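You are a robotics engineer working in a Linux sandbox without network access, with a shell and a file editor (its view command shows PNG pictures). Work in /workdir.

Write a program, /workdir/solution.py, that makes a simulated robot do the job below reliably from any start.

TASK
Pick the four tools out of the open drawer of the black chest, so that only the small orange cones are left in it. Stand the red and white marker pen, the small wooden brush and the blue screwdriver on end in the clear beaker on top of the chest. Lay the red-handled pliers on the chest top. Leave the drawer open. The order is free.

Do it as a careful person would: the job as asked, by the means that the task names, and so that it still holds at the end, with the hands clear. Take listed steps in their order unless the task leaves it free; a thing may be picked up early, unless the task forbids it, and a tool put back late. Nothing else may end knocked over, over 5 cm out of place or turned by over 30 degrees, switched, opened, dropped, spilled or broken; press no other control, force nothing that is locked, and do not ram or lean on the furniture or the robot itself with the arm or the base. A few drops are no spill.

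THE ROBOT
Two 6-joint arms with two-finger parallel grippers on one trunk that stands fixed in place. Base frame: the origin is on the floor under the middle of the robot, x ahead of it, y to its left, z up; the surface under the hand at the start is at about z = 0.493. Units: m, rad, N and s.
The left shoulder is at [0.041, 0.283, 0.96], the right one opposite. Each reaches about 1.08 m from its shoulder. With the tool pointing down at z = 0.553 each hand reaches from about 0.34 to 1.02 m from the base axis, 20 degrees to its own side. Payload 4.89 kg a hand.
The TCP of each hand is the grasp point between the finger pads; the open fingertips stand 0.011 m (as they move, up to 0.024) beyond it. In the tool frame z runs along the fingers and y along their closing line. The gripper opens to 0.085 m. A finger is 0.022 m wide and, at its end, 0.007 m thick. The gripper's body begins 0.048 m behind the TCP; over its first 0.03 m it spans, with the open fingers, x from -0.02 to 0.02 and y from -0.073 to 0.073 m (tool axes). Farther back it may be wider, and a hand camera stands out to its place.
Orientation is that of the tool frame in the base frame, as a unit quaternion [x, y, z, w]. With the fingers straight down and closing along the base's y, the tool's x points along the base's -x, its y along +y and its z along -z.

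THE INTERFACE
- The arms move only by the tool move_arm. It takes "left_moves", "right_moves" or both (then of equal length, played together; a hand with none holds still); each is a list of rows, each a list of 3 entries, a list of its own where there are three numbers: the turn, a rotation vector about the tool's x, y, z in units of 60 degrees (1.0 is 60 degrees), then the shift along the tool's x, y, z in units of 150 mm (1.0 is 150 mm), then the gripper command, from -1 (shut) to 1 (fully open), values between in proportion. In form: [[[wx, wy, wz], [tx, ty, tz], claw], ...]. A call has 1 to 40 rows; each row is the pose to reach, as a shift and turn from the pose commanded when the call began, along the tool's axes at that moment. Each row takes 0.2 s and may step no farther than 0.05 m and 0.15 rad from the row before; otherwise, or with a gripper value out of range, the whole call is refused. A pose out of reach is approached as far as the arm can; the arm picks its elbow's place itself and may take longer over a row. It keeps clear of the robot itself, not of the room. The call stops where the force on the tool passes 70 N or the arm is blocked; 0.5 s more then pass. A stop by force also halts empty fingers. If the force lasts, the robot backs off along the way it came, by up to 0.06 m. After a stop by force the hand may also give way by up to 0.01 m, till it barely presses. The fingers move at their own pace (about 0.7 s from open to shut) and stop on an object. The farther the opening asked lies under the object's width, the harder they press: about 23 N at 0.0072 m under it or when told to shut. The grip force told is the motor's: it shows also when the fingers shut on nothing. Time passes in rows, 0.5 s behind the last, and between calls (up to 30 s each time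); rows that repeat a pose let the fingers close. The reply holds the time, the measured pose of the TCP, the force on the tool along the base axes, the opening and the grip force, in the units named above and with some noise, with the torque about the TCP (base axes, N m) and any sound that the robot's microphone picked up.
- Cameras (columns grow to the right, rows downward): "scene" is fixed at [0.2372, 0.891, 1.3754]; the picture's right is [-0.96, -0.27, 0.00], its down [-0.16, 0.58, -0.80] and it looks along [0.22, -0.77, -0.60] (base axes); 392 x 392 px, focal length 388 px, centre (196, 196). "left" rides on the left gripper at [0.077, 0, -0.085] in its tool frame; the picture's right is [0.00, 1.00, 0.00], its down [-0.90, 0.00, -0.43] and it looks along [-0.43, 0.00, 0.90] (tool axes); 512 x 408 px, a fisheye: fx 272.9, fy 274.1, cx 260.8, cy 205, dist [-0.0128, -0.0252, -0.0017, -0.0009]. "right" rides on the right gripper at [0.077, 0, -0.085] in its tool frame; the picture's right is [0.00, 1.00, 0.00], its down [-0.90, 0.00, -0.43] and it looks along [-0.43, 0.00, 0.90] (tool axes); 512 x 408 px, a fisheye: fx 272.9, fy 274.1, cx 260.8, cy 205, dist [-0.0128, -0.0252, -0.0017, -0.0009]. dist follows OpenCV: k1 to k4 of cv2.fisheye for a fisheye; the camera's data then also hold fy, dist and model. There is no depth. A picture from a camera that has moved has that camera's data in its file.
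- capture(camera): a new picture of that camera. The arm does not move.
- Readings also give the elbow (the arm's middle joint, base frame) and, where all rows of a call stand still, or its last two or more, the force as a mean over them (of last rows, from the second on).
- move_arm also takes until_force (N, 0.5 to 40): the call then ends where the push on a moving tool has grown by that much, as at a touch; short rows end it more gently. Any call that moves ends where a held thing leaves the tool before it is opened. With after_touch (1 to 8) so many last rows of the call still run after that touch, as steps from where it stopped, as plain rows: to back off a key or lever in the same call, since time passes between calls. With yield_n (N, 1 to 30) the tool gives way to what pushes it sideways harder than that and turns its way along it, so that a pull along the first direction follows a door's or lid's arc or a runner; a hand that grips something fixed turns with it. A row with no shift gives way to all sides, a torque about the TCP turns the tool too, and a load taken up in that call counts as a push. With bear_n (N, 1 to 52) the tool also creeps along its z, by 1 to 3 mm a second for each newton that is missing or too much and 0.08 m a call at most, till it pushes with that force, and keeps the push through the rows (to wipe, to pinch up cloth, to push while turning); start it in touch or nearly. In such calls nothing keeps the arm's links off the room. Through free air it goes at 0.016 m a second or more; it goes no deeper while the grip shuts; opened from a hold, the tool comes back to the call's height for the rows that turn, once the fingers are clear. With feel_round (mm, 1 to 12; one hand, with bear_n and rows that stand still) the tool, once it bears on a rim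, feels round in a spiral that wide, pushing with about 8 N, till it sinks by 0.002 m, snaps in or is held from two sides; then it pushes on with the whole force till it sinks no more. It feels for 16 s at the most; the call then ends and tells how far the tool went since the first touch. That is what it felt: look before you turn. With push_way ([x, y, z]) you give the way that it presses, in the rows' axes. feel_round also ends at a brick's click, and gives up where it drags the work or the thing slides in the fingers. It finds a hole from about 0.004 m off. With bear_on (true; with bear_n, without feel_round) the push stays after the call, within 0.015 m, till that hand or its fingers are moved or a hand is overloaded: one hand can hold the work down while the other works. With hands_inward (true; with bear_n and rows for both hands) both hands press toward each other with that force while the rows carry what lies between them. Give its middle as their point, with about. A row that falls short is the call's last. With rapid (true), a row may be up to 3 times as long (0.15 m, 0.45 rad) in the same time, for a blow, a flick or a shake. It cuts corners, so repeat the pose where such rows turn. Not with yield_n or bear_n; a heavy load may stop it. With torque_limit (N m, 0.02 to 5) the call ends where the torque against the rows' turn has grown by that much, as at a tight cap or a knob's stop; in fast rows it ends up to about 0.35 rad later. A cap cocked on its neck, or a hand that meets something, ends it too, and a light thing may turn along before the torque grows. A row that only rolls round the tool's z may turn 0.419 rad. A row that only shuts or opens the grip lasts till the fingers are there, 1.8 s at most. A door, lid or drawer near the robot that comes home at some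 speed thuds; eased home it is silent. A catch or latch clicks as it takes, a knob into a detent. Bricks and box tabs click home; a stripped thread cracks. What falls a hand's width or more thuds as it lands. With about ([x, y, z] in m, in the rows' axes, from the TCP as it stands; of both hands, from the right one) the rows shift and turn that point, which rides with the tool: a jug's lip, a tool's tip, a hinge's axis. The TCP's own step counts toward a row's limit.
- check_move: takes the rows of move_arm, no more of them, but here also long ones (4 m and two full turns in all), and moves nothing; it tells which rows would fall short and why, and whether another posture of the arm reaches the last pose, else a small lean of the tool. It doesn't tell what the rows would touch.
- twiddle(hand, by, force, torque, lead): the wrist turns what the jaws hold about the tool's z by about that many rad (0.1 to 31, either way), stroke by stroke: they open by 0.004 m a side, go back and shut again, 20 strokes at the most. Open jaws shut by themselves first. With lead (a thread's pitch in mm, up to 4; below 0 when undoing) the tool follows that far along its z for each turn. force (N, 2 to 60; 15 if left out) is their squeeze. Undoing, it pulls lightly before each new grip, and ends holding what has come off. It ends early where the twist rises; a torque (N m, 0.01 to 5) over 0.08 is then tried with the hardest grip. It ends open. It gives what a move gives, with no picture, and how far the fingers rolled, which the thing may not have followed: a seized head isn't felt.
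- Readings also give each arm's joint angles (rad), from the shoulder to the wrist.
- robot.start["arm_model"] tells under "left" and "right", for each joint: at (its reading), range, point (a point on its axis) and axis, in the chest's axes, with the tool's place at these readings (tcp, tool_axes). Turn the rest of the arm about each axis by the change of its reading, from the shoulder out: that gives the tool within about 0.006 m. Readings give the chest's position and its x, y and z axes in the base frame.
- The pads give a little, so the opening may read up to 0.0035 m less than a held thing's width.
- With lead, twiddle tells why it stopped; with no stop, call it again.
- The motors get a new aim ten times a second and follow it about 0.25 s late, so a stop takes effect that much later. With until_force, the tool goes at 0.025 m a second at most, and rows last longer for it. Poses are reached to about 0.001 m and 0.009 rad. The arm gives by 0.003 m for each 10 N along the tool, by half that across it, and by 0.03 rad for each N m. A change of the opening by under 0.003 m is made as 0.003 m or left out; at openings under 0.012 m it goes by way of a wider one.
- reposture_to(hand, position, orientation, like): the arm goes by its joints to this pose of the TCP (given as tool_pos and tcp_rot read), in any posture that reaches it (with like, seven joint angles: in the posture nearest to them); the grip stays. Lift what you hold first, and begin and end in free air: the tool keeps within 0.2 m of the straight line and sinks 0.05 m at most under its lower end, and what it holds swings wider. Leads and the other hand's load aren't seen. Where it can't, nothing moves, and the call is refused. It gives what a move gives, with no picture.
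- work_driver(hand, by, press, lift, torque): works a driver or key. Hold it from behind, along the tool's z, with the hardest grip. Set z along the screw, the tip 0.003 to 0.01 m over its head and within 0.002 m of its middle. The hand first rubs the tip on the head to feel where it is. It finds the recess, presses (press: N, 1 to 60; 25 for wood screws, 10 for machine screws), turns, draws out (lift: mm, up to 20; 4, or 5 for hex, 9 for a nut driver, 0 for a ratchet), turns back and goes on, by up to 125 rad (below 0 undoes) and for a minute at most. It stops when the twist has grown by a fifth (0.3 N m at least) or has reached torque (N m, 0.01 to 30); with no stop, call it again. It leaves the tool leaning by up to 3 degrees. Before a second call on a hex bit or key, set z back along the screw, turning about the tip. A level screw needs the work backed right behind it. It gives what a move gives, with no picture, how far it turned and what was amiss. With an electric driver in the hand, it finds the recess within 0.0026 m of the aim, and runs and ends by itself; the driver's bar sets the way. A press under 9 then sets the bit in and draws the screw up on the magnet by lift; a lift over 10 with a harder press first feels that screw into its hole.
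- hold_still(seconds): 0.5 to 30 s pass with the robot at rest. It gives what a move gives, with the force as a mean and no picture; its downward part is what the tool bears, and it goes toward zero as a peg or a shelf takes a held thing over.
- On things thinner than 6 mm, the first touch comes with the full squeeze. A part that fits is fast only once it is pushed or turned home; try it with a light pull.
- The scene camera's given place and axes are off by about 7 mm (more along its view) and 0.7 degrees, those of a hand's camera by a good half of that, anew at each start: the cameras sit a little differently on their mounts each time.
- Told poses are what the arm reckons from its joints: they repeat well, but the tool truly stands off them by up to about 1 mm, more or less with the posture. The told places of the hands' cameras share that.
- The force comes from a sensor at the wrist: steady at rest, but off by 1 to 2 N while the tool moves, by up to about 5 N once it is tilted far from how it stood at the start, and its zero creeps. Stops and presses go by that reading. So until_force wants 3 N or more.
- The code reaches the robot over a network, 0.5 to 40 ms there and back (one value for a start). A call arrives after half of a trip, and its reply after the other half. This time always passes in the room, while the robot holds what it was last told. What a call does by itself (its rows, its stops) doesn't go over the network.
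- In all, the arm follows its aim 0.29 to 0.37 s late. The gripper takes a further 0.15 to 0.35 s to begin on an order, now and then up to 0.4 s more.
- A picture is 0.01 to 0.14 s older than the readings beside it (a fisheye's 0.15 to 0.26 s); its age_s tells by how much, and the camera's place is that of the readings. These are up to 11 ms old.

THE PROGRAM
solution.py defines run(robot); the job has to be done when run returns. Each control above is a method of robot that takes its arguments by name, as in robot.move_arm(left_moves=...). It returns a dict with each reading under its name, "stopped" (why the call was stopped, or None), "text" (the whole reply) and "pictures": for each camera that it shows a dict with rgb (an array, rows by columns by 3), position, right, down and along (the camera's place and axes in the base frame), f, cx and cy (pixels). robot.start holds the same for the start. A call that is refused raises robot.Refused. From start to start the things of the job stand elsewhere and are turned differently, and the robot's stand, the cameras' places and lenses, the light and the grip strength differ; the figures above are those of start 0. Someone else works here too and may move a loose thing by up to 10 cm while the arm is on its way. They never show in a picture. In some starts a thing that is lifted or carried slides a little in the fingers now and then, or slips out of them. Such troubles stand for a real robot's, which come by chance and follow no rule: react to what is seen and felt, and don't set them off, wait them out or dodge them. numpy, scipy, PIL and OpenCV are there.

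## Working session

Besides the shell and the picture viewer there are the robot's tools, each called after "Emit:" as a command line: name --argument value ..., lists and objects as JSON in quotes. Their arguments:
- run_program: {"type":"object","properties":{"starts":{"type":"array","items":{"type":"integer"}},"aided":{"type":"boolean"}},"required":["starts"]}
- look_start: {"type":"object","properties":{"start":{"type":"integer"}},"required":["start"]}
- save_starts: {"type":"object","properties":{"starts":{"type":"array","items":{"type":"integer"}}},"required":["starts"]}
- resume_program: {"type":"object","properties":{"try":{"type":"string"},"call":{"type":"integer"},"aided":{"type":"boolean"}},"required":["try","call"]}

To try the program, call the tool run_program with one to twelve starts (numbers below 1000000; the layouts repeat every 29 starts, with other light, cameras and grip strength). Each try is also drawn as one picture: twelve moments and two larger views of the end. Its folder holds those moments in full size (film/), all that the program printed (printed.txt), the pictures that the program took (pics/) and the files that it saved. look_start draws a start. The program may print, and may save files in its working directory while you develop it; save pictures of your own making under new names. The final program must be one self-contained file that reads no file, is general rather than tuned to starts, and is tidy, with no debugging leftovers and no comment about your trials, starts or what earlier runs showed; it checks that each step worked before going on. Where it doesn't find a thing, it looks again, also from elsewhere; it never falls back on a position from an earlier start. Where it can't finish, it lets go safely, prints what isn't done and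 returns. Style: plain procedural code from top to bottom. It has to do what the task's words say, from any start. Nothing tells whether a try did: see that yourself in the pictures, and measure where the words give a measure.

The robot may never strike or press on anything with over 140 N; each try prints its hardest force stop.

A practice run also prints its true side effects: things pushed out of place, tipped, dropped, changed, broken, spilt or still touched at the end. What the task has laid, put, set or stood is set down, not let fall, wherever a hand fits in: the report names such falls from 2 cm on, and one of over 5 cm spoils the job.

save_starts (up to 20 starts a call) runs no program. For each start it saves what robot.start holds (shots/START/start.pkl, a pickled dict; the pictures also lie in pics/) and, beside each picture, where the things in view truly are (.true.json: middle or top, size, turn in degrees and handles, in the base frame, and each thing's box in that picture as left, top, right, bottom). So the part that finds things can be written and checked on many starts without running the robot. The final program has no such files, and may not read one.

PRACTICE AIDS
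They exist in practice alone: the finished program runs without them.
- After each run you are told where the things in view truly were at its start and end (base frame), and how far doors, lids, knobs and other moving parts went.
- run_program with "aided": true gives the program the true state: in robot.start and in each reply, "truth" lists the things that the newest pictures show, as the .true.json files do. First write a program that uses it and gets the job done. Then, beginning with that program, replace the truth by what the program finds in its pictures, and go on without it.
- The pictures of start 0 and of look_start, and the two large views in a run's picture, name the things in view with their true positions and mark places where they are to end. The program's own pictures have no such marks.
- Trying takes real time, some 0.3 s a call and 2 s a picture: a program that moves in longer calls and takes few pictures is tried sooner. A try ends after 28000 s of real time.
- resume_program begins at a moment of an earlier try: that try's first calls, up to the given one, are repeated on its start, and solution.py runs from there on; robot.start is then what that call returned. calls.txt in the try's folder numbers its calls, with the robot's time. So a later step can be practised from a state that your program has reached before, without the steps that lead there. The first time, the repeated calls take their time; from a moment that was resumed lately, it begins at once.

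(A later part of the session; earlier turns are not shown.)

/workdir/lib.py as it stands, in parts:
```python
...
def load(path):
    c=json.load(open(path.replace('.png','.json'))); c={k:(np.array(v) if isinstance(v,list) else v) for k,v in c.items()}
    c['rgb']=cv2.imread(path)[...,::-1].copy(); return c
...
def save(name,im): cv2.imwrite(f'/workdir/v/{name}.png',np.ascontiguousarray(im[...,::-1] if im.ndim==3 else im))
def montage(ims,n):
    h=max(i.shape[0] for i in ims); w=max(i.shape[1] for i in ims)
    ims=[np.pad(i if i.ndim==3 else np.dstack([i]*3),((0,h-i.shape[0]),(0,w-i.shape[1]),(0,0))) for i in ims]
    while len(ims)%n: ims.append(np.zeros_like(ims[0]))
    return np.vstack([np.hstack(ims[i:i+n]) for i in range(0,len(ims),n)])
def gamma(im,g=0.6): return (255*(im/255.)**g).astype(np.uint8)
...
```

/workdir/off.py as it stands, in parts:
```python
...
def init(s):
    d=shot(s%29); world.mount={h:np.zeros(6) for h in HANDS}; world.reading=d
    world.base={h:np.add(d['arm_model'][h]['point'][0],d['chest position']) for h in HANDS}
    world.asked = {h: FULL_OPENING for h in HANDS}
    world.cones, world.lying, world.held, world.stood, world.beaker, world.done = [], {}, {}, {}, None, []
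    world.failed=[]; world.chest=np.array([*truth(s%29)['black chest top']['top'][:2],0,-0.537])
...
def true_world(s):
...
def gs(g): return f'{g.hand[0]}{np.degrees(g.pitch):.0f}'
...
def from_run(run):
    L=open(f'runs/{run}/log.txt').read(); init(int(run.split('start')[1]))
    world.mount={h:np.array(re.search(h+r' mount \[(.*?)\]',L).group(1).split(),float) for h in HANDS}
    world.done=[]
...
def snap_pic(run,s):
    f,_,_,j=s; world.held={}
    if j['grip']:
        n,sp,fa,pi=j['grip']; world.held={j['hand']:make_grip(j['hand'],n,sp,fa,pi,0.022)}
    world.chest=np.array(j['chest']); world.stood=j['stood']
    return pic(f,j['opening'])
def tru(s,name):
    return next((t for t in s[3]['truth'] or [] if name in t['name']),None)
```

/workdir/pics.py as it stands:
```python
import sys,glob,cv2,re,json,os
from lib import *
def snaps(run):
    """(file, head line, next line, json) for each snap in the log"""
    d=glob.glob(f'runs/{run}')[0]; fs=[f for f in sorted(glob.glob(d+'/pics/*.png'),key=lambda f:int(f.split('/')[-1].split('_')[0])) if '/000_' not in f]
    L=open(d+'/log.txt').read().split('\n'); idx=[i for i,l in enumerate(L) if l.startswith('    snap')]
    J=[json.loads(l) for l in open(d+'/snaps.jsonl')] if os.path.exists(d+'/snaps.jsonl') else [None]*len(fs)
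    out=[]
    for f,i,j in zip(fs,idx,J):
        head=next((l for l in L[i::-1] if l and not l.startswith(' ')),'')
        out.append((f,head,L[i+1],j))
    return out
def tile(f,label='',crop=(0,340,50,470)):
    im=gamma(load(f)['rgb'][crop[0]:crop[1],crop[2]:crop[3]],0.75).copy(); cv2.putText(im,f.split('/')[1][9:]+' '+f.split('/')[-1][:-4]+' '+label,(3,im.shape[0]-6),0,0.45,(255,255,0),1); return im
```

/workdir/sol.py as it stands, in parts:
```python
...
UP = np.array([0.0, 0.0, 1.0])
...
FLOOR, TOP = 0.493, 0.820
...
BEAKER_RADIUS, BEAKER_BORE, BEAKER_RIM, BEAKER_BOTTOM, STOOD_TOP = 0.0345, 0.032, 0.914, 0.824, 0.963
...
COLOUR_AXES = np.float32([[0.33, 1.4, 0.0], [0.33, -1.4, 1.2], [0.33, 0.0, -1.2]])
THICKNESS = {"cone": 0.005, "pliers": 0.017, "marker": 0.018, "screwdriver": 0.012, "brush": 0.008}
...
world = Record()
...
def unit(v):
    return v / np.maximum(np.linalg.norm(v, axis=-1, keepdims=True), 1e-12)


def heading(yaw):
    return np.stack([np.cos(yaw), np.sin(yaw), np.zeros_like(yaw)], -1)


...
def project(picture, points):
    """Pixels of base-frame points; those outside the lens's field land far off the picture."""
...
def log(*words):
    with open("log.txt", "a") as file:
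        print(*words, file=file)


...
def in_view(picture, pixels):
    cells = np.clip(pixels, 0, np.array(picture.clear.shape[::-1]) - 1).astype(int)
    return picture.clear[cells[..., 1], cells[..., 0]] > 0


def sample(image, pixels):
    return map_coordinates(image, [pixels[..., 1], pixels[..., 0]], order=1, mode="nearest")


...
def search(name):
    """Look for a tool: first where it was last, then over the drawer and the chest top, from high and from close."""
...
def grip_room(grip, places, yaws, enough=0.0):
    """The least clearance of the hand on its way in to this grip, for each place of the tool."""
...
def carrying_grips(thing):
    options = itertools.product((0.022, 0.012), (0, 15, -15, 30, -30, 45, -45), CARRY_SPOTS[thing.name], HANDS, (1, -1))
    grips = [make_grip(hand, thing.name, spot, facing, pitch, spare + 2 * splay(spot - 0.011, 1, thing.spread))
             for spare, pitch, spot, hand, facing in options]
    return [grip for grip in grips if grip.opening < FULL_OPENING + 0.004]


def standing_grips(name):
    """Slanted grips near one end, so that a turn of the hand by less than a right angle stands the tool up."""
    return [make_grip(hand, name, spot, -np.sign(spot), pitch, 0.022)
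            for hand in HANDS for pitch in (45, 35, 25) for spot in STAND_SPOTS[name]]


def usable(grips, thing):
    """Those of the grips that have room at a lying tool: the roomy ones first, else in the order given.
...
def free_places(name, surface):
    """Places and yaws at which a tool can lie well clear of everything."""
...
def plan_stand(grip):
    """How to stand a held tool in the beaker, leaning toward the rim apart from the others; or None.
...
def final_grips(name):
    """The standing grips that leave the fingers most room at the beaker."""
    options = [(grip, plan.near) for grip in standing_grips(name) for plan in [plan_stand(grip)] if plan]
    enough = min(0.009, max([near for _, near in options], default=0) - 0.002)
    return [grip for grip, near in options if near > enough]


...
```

```bash
cd /workdir && cut -c1-170 t5.out; cat > r2.py <<'EOF'
from off import *
import pickle,os
np.set_printoptions(suppress=True,linewidth=200)
def collect():
  out=[]
  for d in sorted(glob.glob('runs/01[12]*')):
    run=d[5:]; from_run(run); S=snaps(run); n=0
    for s in S:
        j=s[3]
        if not j['grip'] or j['grip'][0]=='pliers' or j['place'][2]<1.0 or j['opening']<0.003: continue
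        t=tru(s,{'marker':'marker','brush':'brush','screwdriver':'precision screwdriver'}[j['grip'][0]])
        if t is None: continue
        p=snap_pic(run,s); g=world.held[j['hand']]; place,frame=np.array(j['place']),np.array(j['frame'])
        if g.pitch<0.4 or abs(g.spot)<0.045 or np.linalg.norm(p.position-j['beaker'])<0.27: continue
        dd=(np.array(t['centre'])-place)@frame-g.middle; al=dd@g.along; ac=dd@np.cross([0,1,0],g.along)
        out.append((run[9:],s[0].split('/')[-1][:3],p,g,place,frame,al*1000,np.degrees(np.arctan2(-ac,abs(g.spot)+al))))
  return out
if not os.path.exists('aim.pkl'): pickle.dump(collect(),open('aim.pkl','wb'))
D=pickle.load(open('aim.pkl','rb'))
EDGES={'marker':(-69,-61,17,68),'screwdriver':(-69,53,69),'brush':(-65,24,44,65)}
def reseat(picture, grip, place, frame):
    contact=grip.middle+grip.facing*grip.spot*grip.along
    slides,swings=[a.ravel() for a in np.meshgrid(np.arange(-0.02,0.0201,0.0005),np.radians(np.arange(-6,25,0.5)))]
    image=np.log(cv2.GaussianBlur(picture.rgb.astype(np.float32),(0,0),0.8)+10)
    u=np.array(EDGES[grip.name])[:,None]+[-2,2]
    ways=np.stack([np.cos(grip.pitch+swings),0*swings,np.sin(grip.pitch+swings)],1)[:,None,None]
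    pts=contact+ways*(grip.facing*(u/1000-grip.spot)+slides[:,None,None])[...,None]+np.cross([0,1,0],ways)*THICKNESS[grip.name]/2*SURF
    px=project(picture,place+pts@frame.T)
    col=np.stack([sample(image[...,k],px) for k in range(3)],-1)
    step=np.linalg.norm((col[:,:,0]-col[:,:,1])@COLOUR_AXES,axis=-1)
    sc=np.tanh(step/K).sum(1)-PR*(np.abs(slides)*1000+np.abs(np.degrees(swings)))
    i=sc.argmax(); return slides[i],swings[i],sc[i]
SURF=float(sys.argv[1]); K=float(sys.argv[2]); PR=float(sys.argv[3])
R={}
for run,k,p,g,place,frame,al,ph in D:
    e,f,sc=reseat(p,g,place,frame)
    R.setdefault(g.name,[]).append((run,k,al+(5.5 if g.name=='screwdriver' else 0),ph,e*1000,np.degrees(f),sc,np.degrees(g.pitch)))
for n,rows in R.items():
    A=np.array([r[2:] for r in rows]); de,dp=A[:,2]-A[:,0],A[:,3]-A[:,1]
    print(n,len(rows),'de',de.mean().round(1),de.std().round(1),'dphi',dp.mean().round(1),dp.std().round(1),'sc',A[:,4].min().round(2),np.median(A[:,4]).round(2))
    for r,x,y in zip(rows,de,dp):
        if abs(x-np.median(de))>3 or abs(y-np.median(dp))>3: print('   ',r[:2],np.round(r[2:],1))
EOF
python3 r2.py 1 0.5 0.01 | head -50
```

```text
0 pl:r-30 ma:dir r25/5(-54,60,14,48) sc:via0 r45/5(-54,150,11,31) br:via0 r35/4(-9,180,10,17) 11
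1 pl:r45 ma:via0 r45/3(18,60,13,43) sc:via0 r45/3(18,330,10,26) br:dir r35/3(18,150,11,35) 10
2 pl:l45 ma:via0 r35/2(-19,60,13,40) sc:via0 r45/3(-19,150,11,37) br:via0 r35/2(-19,240,6,19) 12
3 pl:r15 ma:via0 r45/3(-9,60,12,21) sc:via0 r45/3(-39,300,11,29) br:NOLAY r45/3(-9,150,12,27) 43
4 pl:r-30 ma:via0 r45/6(19,60,13,73) sc:via0 r45/6(19,300,11,36) br:dir r25/6(49,120,10,52) 13
5 pl:DRAG ma:dir l45/6(-22,60,13,69) sc:via0 r45/6(11,300,11,76) br:dir r45/6(26,120,13,102) 6
6 pl:DRAG ma:via0 r35/5(28,60,13,86) sc:via0 r45/6(28,240,11,90) br:DRAG r45/6(28,150,12,104) 6
7 pl:DRAG ma:via0 r45/6(30,60,12,88) sc:via0 r45/6(30,300,11,70) br:dir l45/6(-21,210,12,105) 10
8 pl:r30 ma:DRAG r45/3(8,60,13,82) sc:via0 r45/4(8,300,11,54) br:via0 r45/4(8,150,12,84) 9
9 pl:l15 ma:DRAG r45/5(15,60,12,71) sc:via0 r45/6(15,300,11,48) br:via0 r45/6(15,150,12,88) 11
10 pl:l15 ma:via0 r45/3(13,60,12,27) sc:via0 r45/3(-2,300,11,21) br:via0 r45/3(13,150,12,36) 11
11 pl:r45 ma:via0 r45/6(32,60,13,97) sc:via0 r45/6(32,300,11,107) br:DRAG r45/6(32,150,12,106) 10
12 pl:r15 ma:via0 r45/6(20,60,13,30) sc:via0 r45/6(5,300,11,29) br:via0 r45/6(20,150,12,28) 11
13 pl:l0 ma:via0 r45/6(22,60,12,79) sc:via0 r45/6(22,300,11,39) br:via0 r45/6(22,150,12,83) 11
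14 pl:DRAG ma:via0 r45/3(-41,60,13,32) sc:via0 r45/3(-56,300,11,15) br:via0 r45/3(4,120,13,38) 7
15 pl:l0 ma:via0 r45/6(22,60,12,74) sc:via0 r45/6(22,300,11,56) br:DRAG r45/6(22,150,12,93) 12
16 pl:DRAG ma:via0 r45/6(22,60,12,50) sc:via0 r45/6(7,300,11,42) br:dir r45/6(22,150,12,61) 9
17 pl:DRAG ma:dir r25/6(36,60,14,16) sc:via0 r45/6(-9,300,11,18) br:via0 r45/6(21,180,12,41) 8
18 pl:r-30 ma:via0 r45/3(-6,60,13,34) sc:via0 r45/4(-21,300,11,29) br:via0 r45/4(-6,150,12,39) 12
19 pl:DRAG ma:via0 r45/3(-53,60,13,41) sc:via0 r45/3(-53,270,11,20) br:via0 r45/3(-38,150,12,32) 8
20 pl:DRAG ma:via0 r45/5(12,60,13,79) sc:via0 r45/5(12,300,11,58) br:via0 r45/5(12,150,12,85) 7
21 pl:l-15 ma:via0 r45/6(19,60,13,27) sc:via0 r45/6(-11,300,11,42) br:via0 r45/6(19,150,12,41) 14
22 pl:l45 ma:via0 r45/3(-37,60,13,34) sc:via0 r45/3(-52,270,11,35) br:dir r25/3(-7,120,10,27) 10
23 pl:DRAG ma:DRAG r45/3(5,60,13,39) sc:via0 r45/3(-10,300,11,23) br:via0 r45/3(5,150,12,41) 7
24 pl:DRAG ma:via1 r45/3(12,60,13,45) sc:via0 r45/4(-3,300,11,29) br:dir l25/4(-37,240,10,90) 9
25 pl:l-30 ma:via0 r45/3(9,60,13,39) sc:via0 r45/4(-6,300,11,23) br:DRAG r45/4(9,150,12,40) 13
26 pl:r45 ma:via0 r45/3(-5,60,13,22) sc:via0 r45/3(-35,300,11,56) br:via0 r45/3(-5,150,12,28) 10
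27 pl:r0 ma:DRAG r35/4(9,90,12,9) sc:via0 r45/6(24,240,11,9) br:via0 r45/6(24,150,12,22) 9
28 pl:l45 ma:via0 r45/6(12,60,13,72) sc:via0 r45/6(12,300,11,52) br:via0 r45/6(12,150,12,81) 12
marker 18 de 1.2 0.6 dphi 1.3 1.3 sc 3.77 3.9
    ('74', '161') [ 1.8 12.7  3.  11.   3.8 35. ]
    ('74', '168') [ 5.5 11.9  7.  10.5  3.8 35. ]
screwdriver 14 de -1.7 1.7 dphi 7.3 8.0 sc 2.07 2.47
    ('41', '205') [-0.6 -1.1 -4.5 20.   2.3 45. ]
    ('65', '187') [ 0.9  0.  -4.5 21.   2.4 45. ]
    ('78', '311') [ 1.7 -0.9 -2.5 24.5  2.3 35. ]
brush 39 de -1.2 0.6 dphi 0.5 1.7 sc 2.65 3.76
    ('77', '305') [-11.4   0.2 -12.5  11.    2.6  35. ]
```

```bash
cd /workdir && python3 - <<'EOF'
s=open('r2.py').read()
a=s.index("    u=np.array(EDGES"); b=s.index("    sc=np.tanh")
s=s[:a]+'''    u=np.array(EDGES[grip.name])[:,None]+[-4,-2.5,-1,1,2.5,4]
    ways=np.stack([np.cos(grip.pitch+swings),0*swings,np.sin(grip.pitch+swings)],1)[:,None,None]
    pts=contact+ways*(grip.facing*(u/1000-grip.spot)+slides[:,None,None])[...,None]+np.cross([0,1,0],ways)*THICKNESS[grip.name]/2*SURF
    px=project(picture,[place+(pts+[0,y,0])@frame.T for y in (-0.0015,0,0.0015)])
    col=np.stack([sample(image[...,k],px) for k in range(3)],-1)
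    step=np.linalg.norm((col[...,:3,:]-col[...,3:,:]).mean(-2)@COLOUR_AXES,axis=-1).max(0)
'''+s[b:]
s=s.replace("'screwdriver':(-69,53,69)","'screwdriver':(-69,53)")
open('r2.py','w').write(s)
EOF
python3 r2.py 1 0.5 0.01 | head -20;  python3 r2.py 0.7 0.8 0.015 | head -20
cat > a3.py <<'EOF'
from off import *
true_world(3); print(world.chest, world.beaker, world.base)
for n in ('pliers','marker','screwdriver'): del world.lying[n]
th=world.lying['brush']; sg=final_grips('brush'); print([gs(g) for g in sg])
places,yaws=free_places('brush',FLOOR)
for g in standing_grips('brush'):
    r=grip_room(g,places[::3],yaws[::3]); print(gs(g),r.max().round(4),(r>0.015).sum(),(r>0.007).sum(), (p:=plan_stand(g)) and round(p.near,4))
cg=usable(carrying_grips(th),th); print([gs(g) for g in cg[:10]])
EOF
python3 a3.py
```

```text
marker 18 de 1.3 0.7 dphi 1.1 1.3 sc 3.78 3.9
    ('74', '161') [ 1.8 12.7  3.  11.   3.8 35. ]
screwdriver 14 de -0.5 0.7 dphi 2.7 1.8 sc 1.88 1.94
    ('40', '149') [-1.8  6.  -0.5  2.5  1.9 45. ]
brush 39 de -1.6 0.7 dphi 0.0 0.7 sc 3.28 3.75
marker 18 de 1.7 0.6 dphi -0.0 1.2 sc 3.33 3.59
    ('74', '161') [ 1.8 12.7  4.  10.   3.5 35. ]
screwdriver 14 de -1.3 0.9 dphi 1.2 1.8 sc 1.75 1.83
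    ('40', '149') [-1.8  6.  -1.5  1.   1.8 45. ]
brush 39 de -1.1 0.6 dphi -0.3 0.6 sc 2.54 3.32
[ 1.055  0.255  0.    -0.537] [ 0.933 -0.331  0.914] {'right': array([ 0.0601, -0.4201,  0.96  ]), 'left': array([0.0601, 0.4199, 0.96  ])}
['r45', 'r35', 'r25']
r45 0.0206 29 46 0.0115
r35 0.0225 79 121 0.01
r25 0.0237 131 164 0.0092
l45 0.0206 106 169 None
l35 0.0225 280 361 None
l25 0.0237 448 615 None
['r45', 'r45', 'r-45', 'l-45', 'r-45', 'l-45', 'r45', 'r45', 'r-45', 'l-45']
```

```bash
cd /workdir && cat > r3.py <<'EOF'
from off import *
import pickle,os
np.set_printoptions(suppress=True,linewidth=200)
KEY={'marker':'marker','brush':'brush','screwdriver':'precision screwdriver'}
def collect():
  out=[]
  for d in sorted(glob.glob('runs/01[12]*')):
    run=d[5:]; from_run(run); S=snaps(run); seen=set()
    for s in S:
        j=s[3]; b=tru(s,'beaker')
        if b is None or j['beaker'] is None: continue
        p=snap_pic(run,s); c=np.array(b['centre'])+0.02*UP; px=project(p,c); dist=np.linalg.norm(p.position-c)
        if dist>0.40 or not (100<px[0]<410 and 40<px[1]<300): continue
        m=re.search(r'rim \[(.*?)\]',s[2])
        if not m: continue
        rim=np.array(m.group(1).split(),float)
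        if np.linalg.norm(rim[:2]-b['centre'][:2])>0.012: continue
        ins={n:np.array(t['centre'])-[*b['centre'][:2],0] for n in KEY for t in [tru(s,KEY[n])] if t and 0.86<t['centre'][2]<0.92 and np.hypot(*(np.array(t['centre'])-b['centre'])[:2])<0.04}
        kind='after' if not j['grip'] else 'aim' if dist>0.27 else 'inside'
        key=(kind,tuple(ins),j['grip'] and j['grip'][0])
        if key in seen: continue
        seen.add(key)
        out.append((run[9:],s[0].split('/')[-1][:3],kind,p,rim,rim[:2]-b['centre'][:2],ins,j['grip'] and j['grip'][0],dist))
  return out
if not os.path.exists('stood.pkl'): pickle.dump(collect(),open('stood.pkl','wb'))
D=pickle.load(open('stood.pkl','rb'))
if __name__=='__main__':
  for kind in ('aim','inside','after'):
    E=np.array([d[5] for d in D if d[2]==kind])*1000; print(kind,len(E),E.mean(0).round(1),E.std(0).round(1),np.abs(E).max(0).round(1))
EOF
python3 r3.py; python3 - <<'EOF'
import json
J=[json.loads(l) for l in open('/workdir/runs/012_start62/snaps.jsonl')]
print([t for t in J[-1]['truth'] if any(k in t['name'] for k in ('marker','brush','screw','beaker'))])
EOF
```

```text
aim 43 [1.  1.5] [1.9 1.6] [4.7 5.5]
inside 24 [-0.5  0.8] [1.4 1.7] [3.  5.2]
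after 48 [-0.2  0.7] [3.2 2. ] [9.1 5.5]
[{'name': 'precision screwdriver', 'centre': [0.931, -0.146, 0.897], 'size': [0.012, 0.012, 0.113], 'yaw': -101.0, 'tilt': 169, 'foot_top_z': [0.841, 0.954]}, {'name': 'lab beaker', 'centre': [0.925, -0.125, 0.867], 'size': [0.075, 0.071, 0.095], 'yaw': 78.0, 'tilt': 0, 'foot_top_z': [0.82, 0.915]}, {'name': 'dusting brush', 'centre': [0.907, -0.113, 0.888], 'size': [0.13, 0.014, 0.008], 'yaw': 178.0, 'tilt': 103, 'foot_top_z': [0.824, 0.953]}, {'name': 'marker pen', 'centre': [0.942, -0.113, 0.891], 'size': [0.135, 0.02, 0.018], 'yaw': -131.0, 'tilt': 88, 'foot_top_z': [0.823, 0.96]}, {'name': 'screwdriver swivel top', 'centre': [0.934, -0.158, 0.958], 'moves': 'turns', 'axis': [-0.04, 0.19, -0.98], 'pivot': [0.934, -0.159, 0.962], 'now': -0.0, 'shut_open': [0.0, 360.0]}]
```

```bash
cd /workdir && cat > r4.py <<'EOF'
from r3 import *
TINTS2 = {"marker": ((0.95, 0.05), [(-68,-62,5),(20,66,10)]), "screwdriver": ((-0.7, -0.7),[(-66,20,12)]), "brush": ((0.38, 0.45),[(-55,22,12)])}
def spot2(picture, name, ends=(1,-1)):
    (red, yellow),st = TINTS2[name]
    image = np.log(cv2.GaussianBlur(picture.rgb.astype(np.float32), (0, 0), 0.8) + 10)
    tints = image[..., :2] - image[..., 1:]
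    likeness = (tints @ [red, yellow] - 1.5 * np.abs(tints @ [yellow, -red])) / (red ** 2 + yellow ** 2)
    grid = np.arange(-0.028, 0.029, 0.004)
    feet = [(x, y, BEAKER_BOTTOM) for x in grid for y in grid if np.hypot(x, y) < 0.029]
    feet, sides, ends = map(np.array, zip(*itertools.product(feet, np.radians(np.arange(0, 360, 5)), ends)))
    ways = unit((BEAKER_BORE - THICKNESS[name] / 2) * heading(sides) + BEAKER_RIM * UP - feet)[:, None]
    lengths = (68 + np.outer(ends, np.concatenate([np.linspace(*s) for s in st]))) / 1000
    points = world.beaker * [1, 1, 0] + feet[:, None] + ways * lengths[..., None]
    across = unit(np.cross(ways, points - picture.position)) * (THICKNESS[name] / 2 + 0.004)
    pixels = project(picture, [points, points + across, points - across])
    middle, left, right = sample(np.clip(likeness, 0, 1.3), pixels)
    scores = (np.minimum(middle - np.maximum(left, right), 0.5) * in_view(picture, pixels[0])).mean(1)
    w=np.exp((scores-scores.max())/0.015); w/=w.sum(); i=scores.argmax()
    c=feet+ways[:,0]*0.068
    return scores.max(), sides[i], feet[i], c[i], w@c
init(0)
for run,k,kind,p,rim,err_,ins,held,dist in D:
    if kind!=sys.argv[1]: continue
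    world.beaker=rim; o=[]
    for n,c in ins.items():
        if n==held or n=='screwdriver': continue
        sc,side,foot,cc,cm=spot2(p,n,(-1,) if n=='marker' else (1,))
        o.append(f'{n[:3]} {sc:.2f} e{np.linalg.norm((cc-c)[:2])*1000:.0f}/{np.linalg.norm((cm-c)[:2])*1000:.0f} da{(np.degrees(side-np.arctan2(c[1],c[0]))+180)%360-180:.0f} f{np.hypot(*foot[:2])*1000:.0f}')
    if o: print(run,k,*o,sep=' | ')
EOF
python3 r4.py aim; python3 r4.py after
```

```text
59 | 201 | mar 0.40 e5/5 da-5 f6
59 | 230 | mar 0.32 e5/6 da27 f13
61 | 206 | mar 0.40 e5/5 da20 f9
62 | 205 | mar 0.48 e5/5 da-8 f4
62 | 234 | mar 0.31 e12/11 da-15 f17
65 | 187 | mar 0.41 e11/9 da35 f11
65 | 232 | mar 0.34 e9/9 da32 f16
68 | 175 | mar 0.46 e4/5 da-3 f4
68 | 226 | mar 0.44 e4/4 da-5 f4
72 | 191 | mar 0.46 e4/4 da-11 f4
72 | 239 | mar 0.47 e7/4 da-21 f4
74 | 262 | mar 0.33 e21/22 da98 f23
74 | 291 | mar 0.36 e10/10 da39 f8
75 | 167 | mar 0.41 e13/12 da32 f9
75 | 216 | mar 0.33 e30/22 da107 f9
76 | 173 | mar 0.47 e4/5 da-4 f4
76 | 223 | mar 0.47 e3/5 da-4 f0
77 | 305 | mar 0.47 e5/5 da2 f0
78 | 311 | mar 0.33 e8/8 da28 f13
83 | 248 | mar 0.46 e5/4 da8 f4
83 | 325 | mar 0.47 e9/7 da23 f6
59 | 160 | mar 0.47 e8/5 da20 f8
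59 | 213 | mar 0.36 e8/7 da32 f6
61 | 148 | mar 0.41 e5/5 da20 f9
61 | 218 | mar 0.42 e7/5 da25 f9
62 | 133 | mar 0.47 e2/3 da7 f6
62 | 217 | mar 0.47 e6/4 da-10 f6
62 | 246 | mar 0.47 e5/5 da-10 f12 | bru 0.29 e8/13 da19 f13
65 | 148 | mar 0.25 e7/8 da25 f6
65 | 199 | mar 0.42 e7/8 da27 f16
65 | 265 | mar 0.33 e11/10 da49 f18 | bru 0.12 e7/12 da25 f24
68 | 133 | mar 0.47 e6/5 da-13 f4
68 | 187 | mar 0.47 e5/4 da5 f4
68 | 237 | mar 0.27 e2/1 da5 f23 | bru 0.49 e12/7 da10 f25
72 | 146 | mar 0.45 e10/7 da-26 f8
72 | 203 | mar 0.46 e9/5 da-26 f4
72 | 251 | mar 0.46 e2/3 da-6 f4 | bru 0.45 e12/4 da25 f20
74 | 208 | mar 0.46 e11/9 da33 f8
74 | 274 | mar 0.38 e11/10 da39 f4
74 | 610 | mar 0.24 e7/8 da46 f23 | bru 0.32 e35/24 da-149 f14
75 | 124 | mar 0.45 e14/9 da37 f6
75 | 179 | mar 0.42 e13/12 da32 f9
75 | 227 | mar 0.38 e9/10 da27 f8 | bru 0.46 e13/11 da10 f22
76 | 131 | mar 0.47 e6/4 da11 f4
76 | 185 | mar 0.47 e4/5 da1 f4
76 | 235 | mar 0.35 e3/3 da6 f25 | bru 0.48 e15/11 da10 f28
77 | 161 | mar 0.44 e9/7 da-18 f4
77 | 316 | mar 0.46 e6/6 da-3 f4 | bru 0.41 e5/10 da-2 f23
78 | 240 | mar 0.44 e4/3 da18 f8
78 | 322 | mar 0.37 e4/4 da20 f13
83 | 133 | mar 0.47 e5/5 da8 f4
83 | 260 | mar 0.46 e3/3 da-7 f4
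83 | 337 | mar 0.48 e16/14 da48 f4 | bru 0.37 e7/9 da1 f22
```

```bash
cd /workdir && python3 - <<'EOF'
s=open('r2.py').read()
s=s.replace("i=sc.argmax(); return slides[i],swings[i],sc[i]","i=sc.argmax(); return slides[i],swings[i],sc[i]-sc[np.abs(swings-swings[i])>0.12].max()")
s=s.replace("np.radians(np.arange(-6,25,0.5))","np.radians(np.arange(-4,18,0.5))")
s=s.replace("    for r,x,y in","    print(np.sort(A[:,4]).round(2)[:14])\n    for r,x,y in")
open('r2.py','w').write(s)
EOF
python3 r2.py 0.8 0.8 0.015 | head -20; python3 r2.py 0.8 1.2 0.015 | head -20
cat > a4.py <<'EOF'
from off import *
import pickle
D=pickle.load(open('aim.pkl','rb'))
ims=[cv2.resize(gamma(d[2].rgb[30:190,215:305],0.75),None,fx=1.3,fy=1.3,interpolation=cv2.INTER_CUBIC) for d in D if d[3].name=='screwdriver']
save('a4',montage(ims,14))
EOF
python3 a4.py; grep -h 'cones gone' runs/012*/log.txt | cut -c1-150 | head
```

```text
marker 18 de 1.7 0.7 dphi 0.4 1.1 sc 0.35 1.06
[0.35 0.62 0.66 0.69 0.73 0.77 0.79 0.99 0.99 1.13 1.62 1.68 1.7  1.7 ]
    ('74', '161') [ 1.8 12.7  4.  10.5  1.  35. ]
screwdriver 14 de -1.3 0.9 dphi 1.6 1.8 sc 0.11 0.47
[0.11 0.23 0.36 0.36 0.38 0.41 0.43 0.5  0.53 0.56 0.58 0.61 0.62 0.63]
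    ('40', '149') [-1.8  6.  -1.   1.5  0.1 45. ]
brush 39 de -1.1 0.7 dphi -0.1 0.6 sc 0.47 0.77
[0.47 0.47 0.51 0.56 0.57 0.61 0.61 0.63 0.67 0.67 0.72 0.72 0.74 0.75]
marker 18 de 1.7 0.7 dphi 0.4 1.1 sc 0.36 1.05
[0.36 0.47 0.54 0.62 0.66 0.68 0.75 0.97 1.   1.1  1.37 1.38 1.46 1.51]
    ('74', '161') [ 1.8 12.7  4.  10.5  1.  35. ]
screwdriver 14 de -1.5 1.1 dphi 1.6 1.8 sc 0.1 0.54
[0.1  0.24 0.38 0.41 0.43 0.5  0.54 0.55 0.57 0.57 0.57 0.61 0.61 0.62]
    ('40', '149') [-1.8  6.  -1.   1.5  0.1 45. ]
brush 39 de -1.0 0.7 dphi -0.0 0.6 sc 0.35 0.62
[0.35 0.38 0.39 0.42 0.43 0.45 0.46 0.49 0.53 0.53 0.56 0.57 0.58 0.59]
    cones gone [(array([ 0.68 , -0.065,  0.496]), np.float64(0.9))]
    cones gone [(array([ 0.628, -0.005,  0.496]), np.float64(0.0))]
    cones gone [(array([ 0.628, -0.064,  0.496]), np.float64(0.88))]
    cones gone [(array([ 0.636, -0.065,  0.495]), np.float64(0.89))]
    cones gone [(array([ 0.65 , -0.065,  0.495]), np.float64(0.88))]
    cones gone [(array([0.628, 0.054, 0.496]), np.float64(0.78)), (array([0.657, 0.053, 0.495]), np.float64(0.78))]
    cones gone [(array([ 0.661, -0.065,  0.495]), np.float64(0.88))]
    cones gone [(array([ 0.63 , -0.065,  0.495]), np.float64(0.87))]
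    cones gone [(array([ 0.638, -0.065,  0.495]), np.float64(0.89))]
    cones gone [(array([ 0.651, -0.065,  0.495]), np.float64(0.86))]
```

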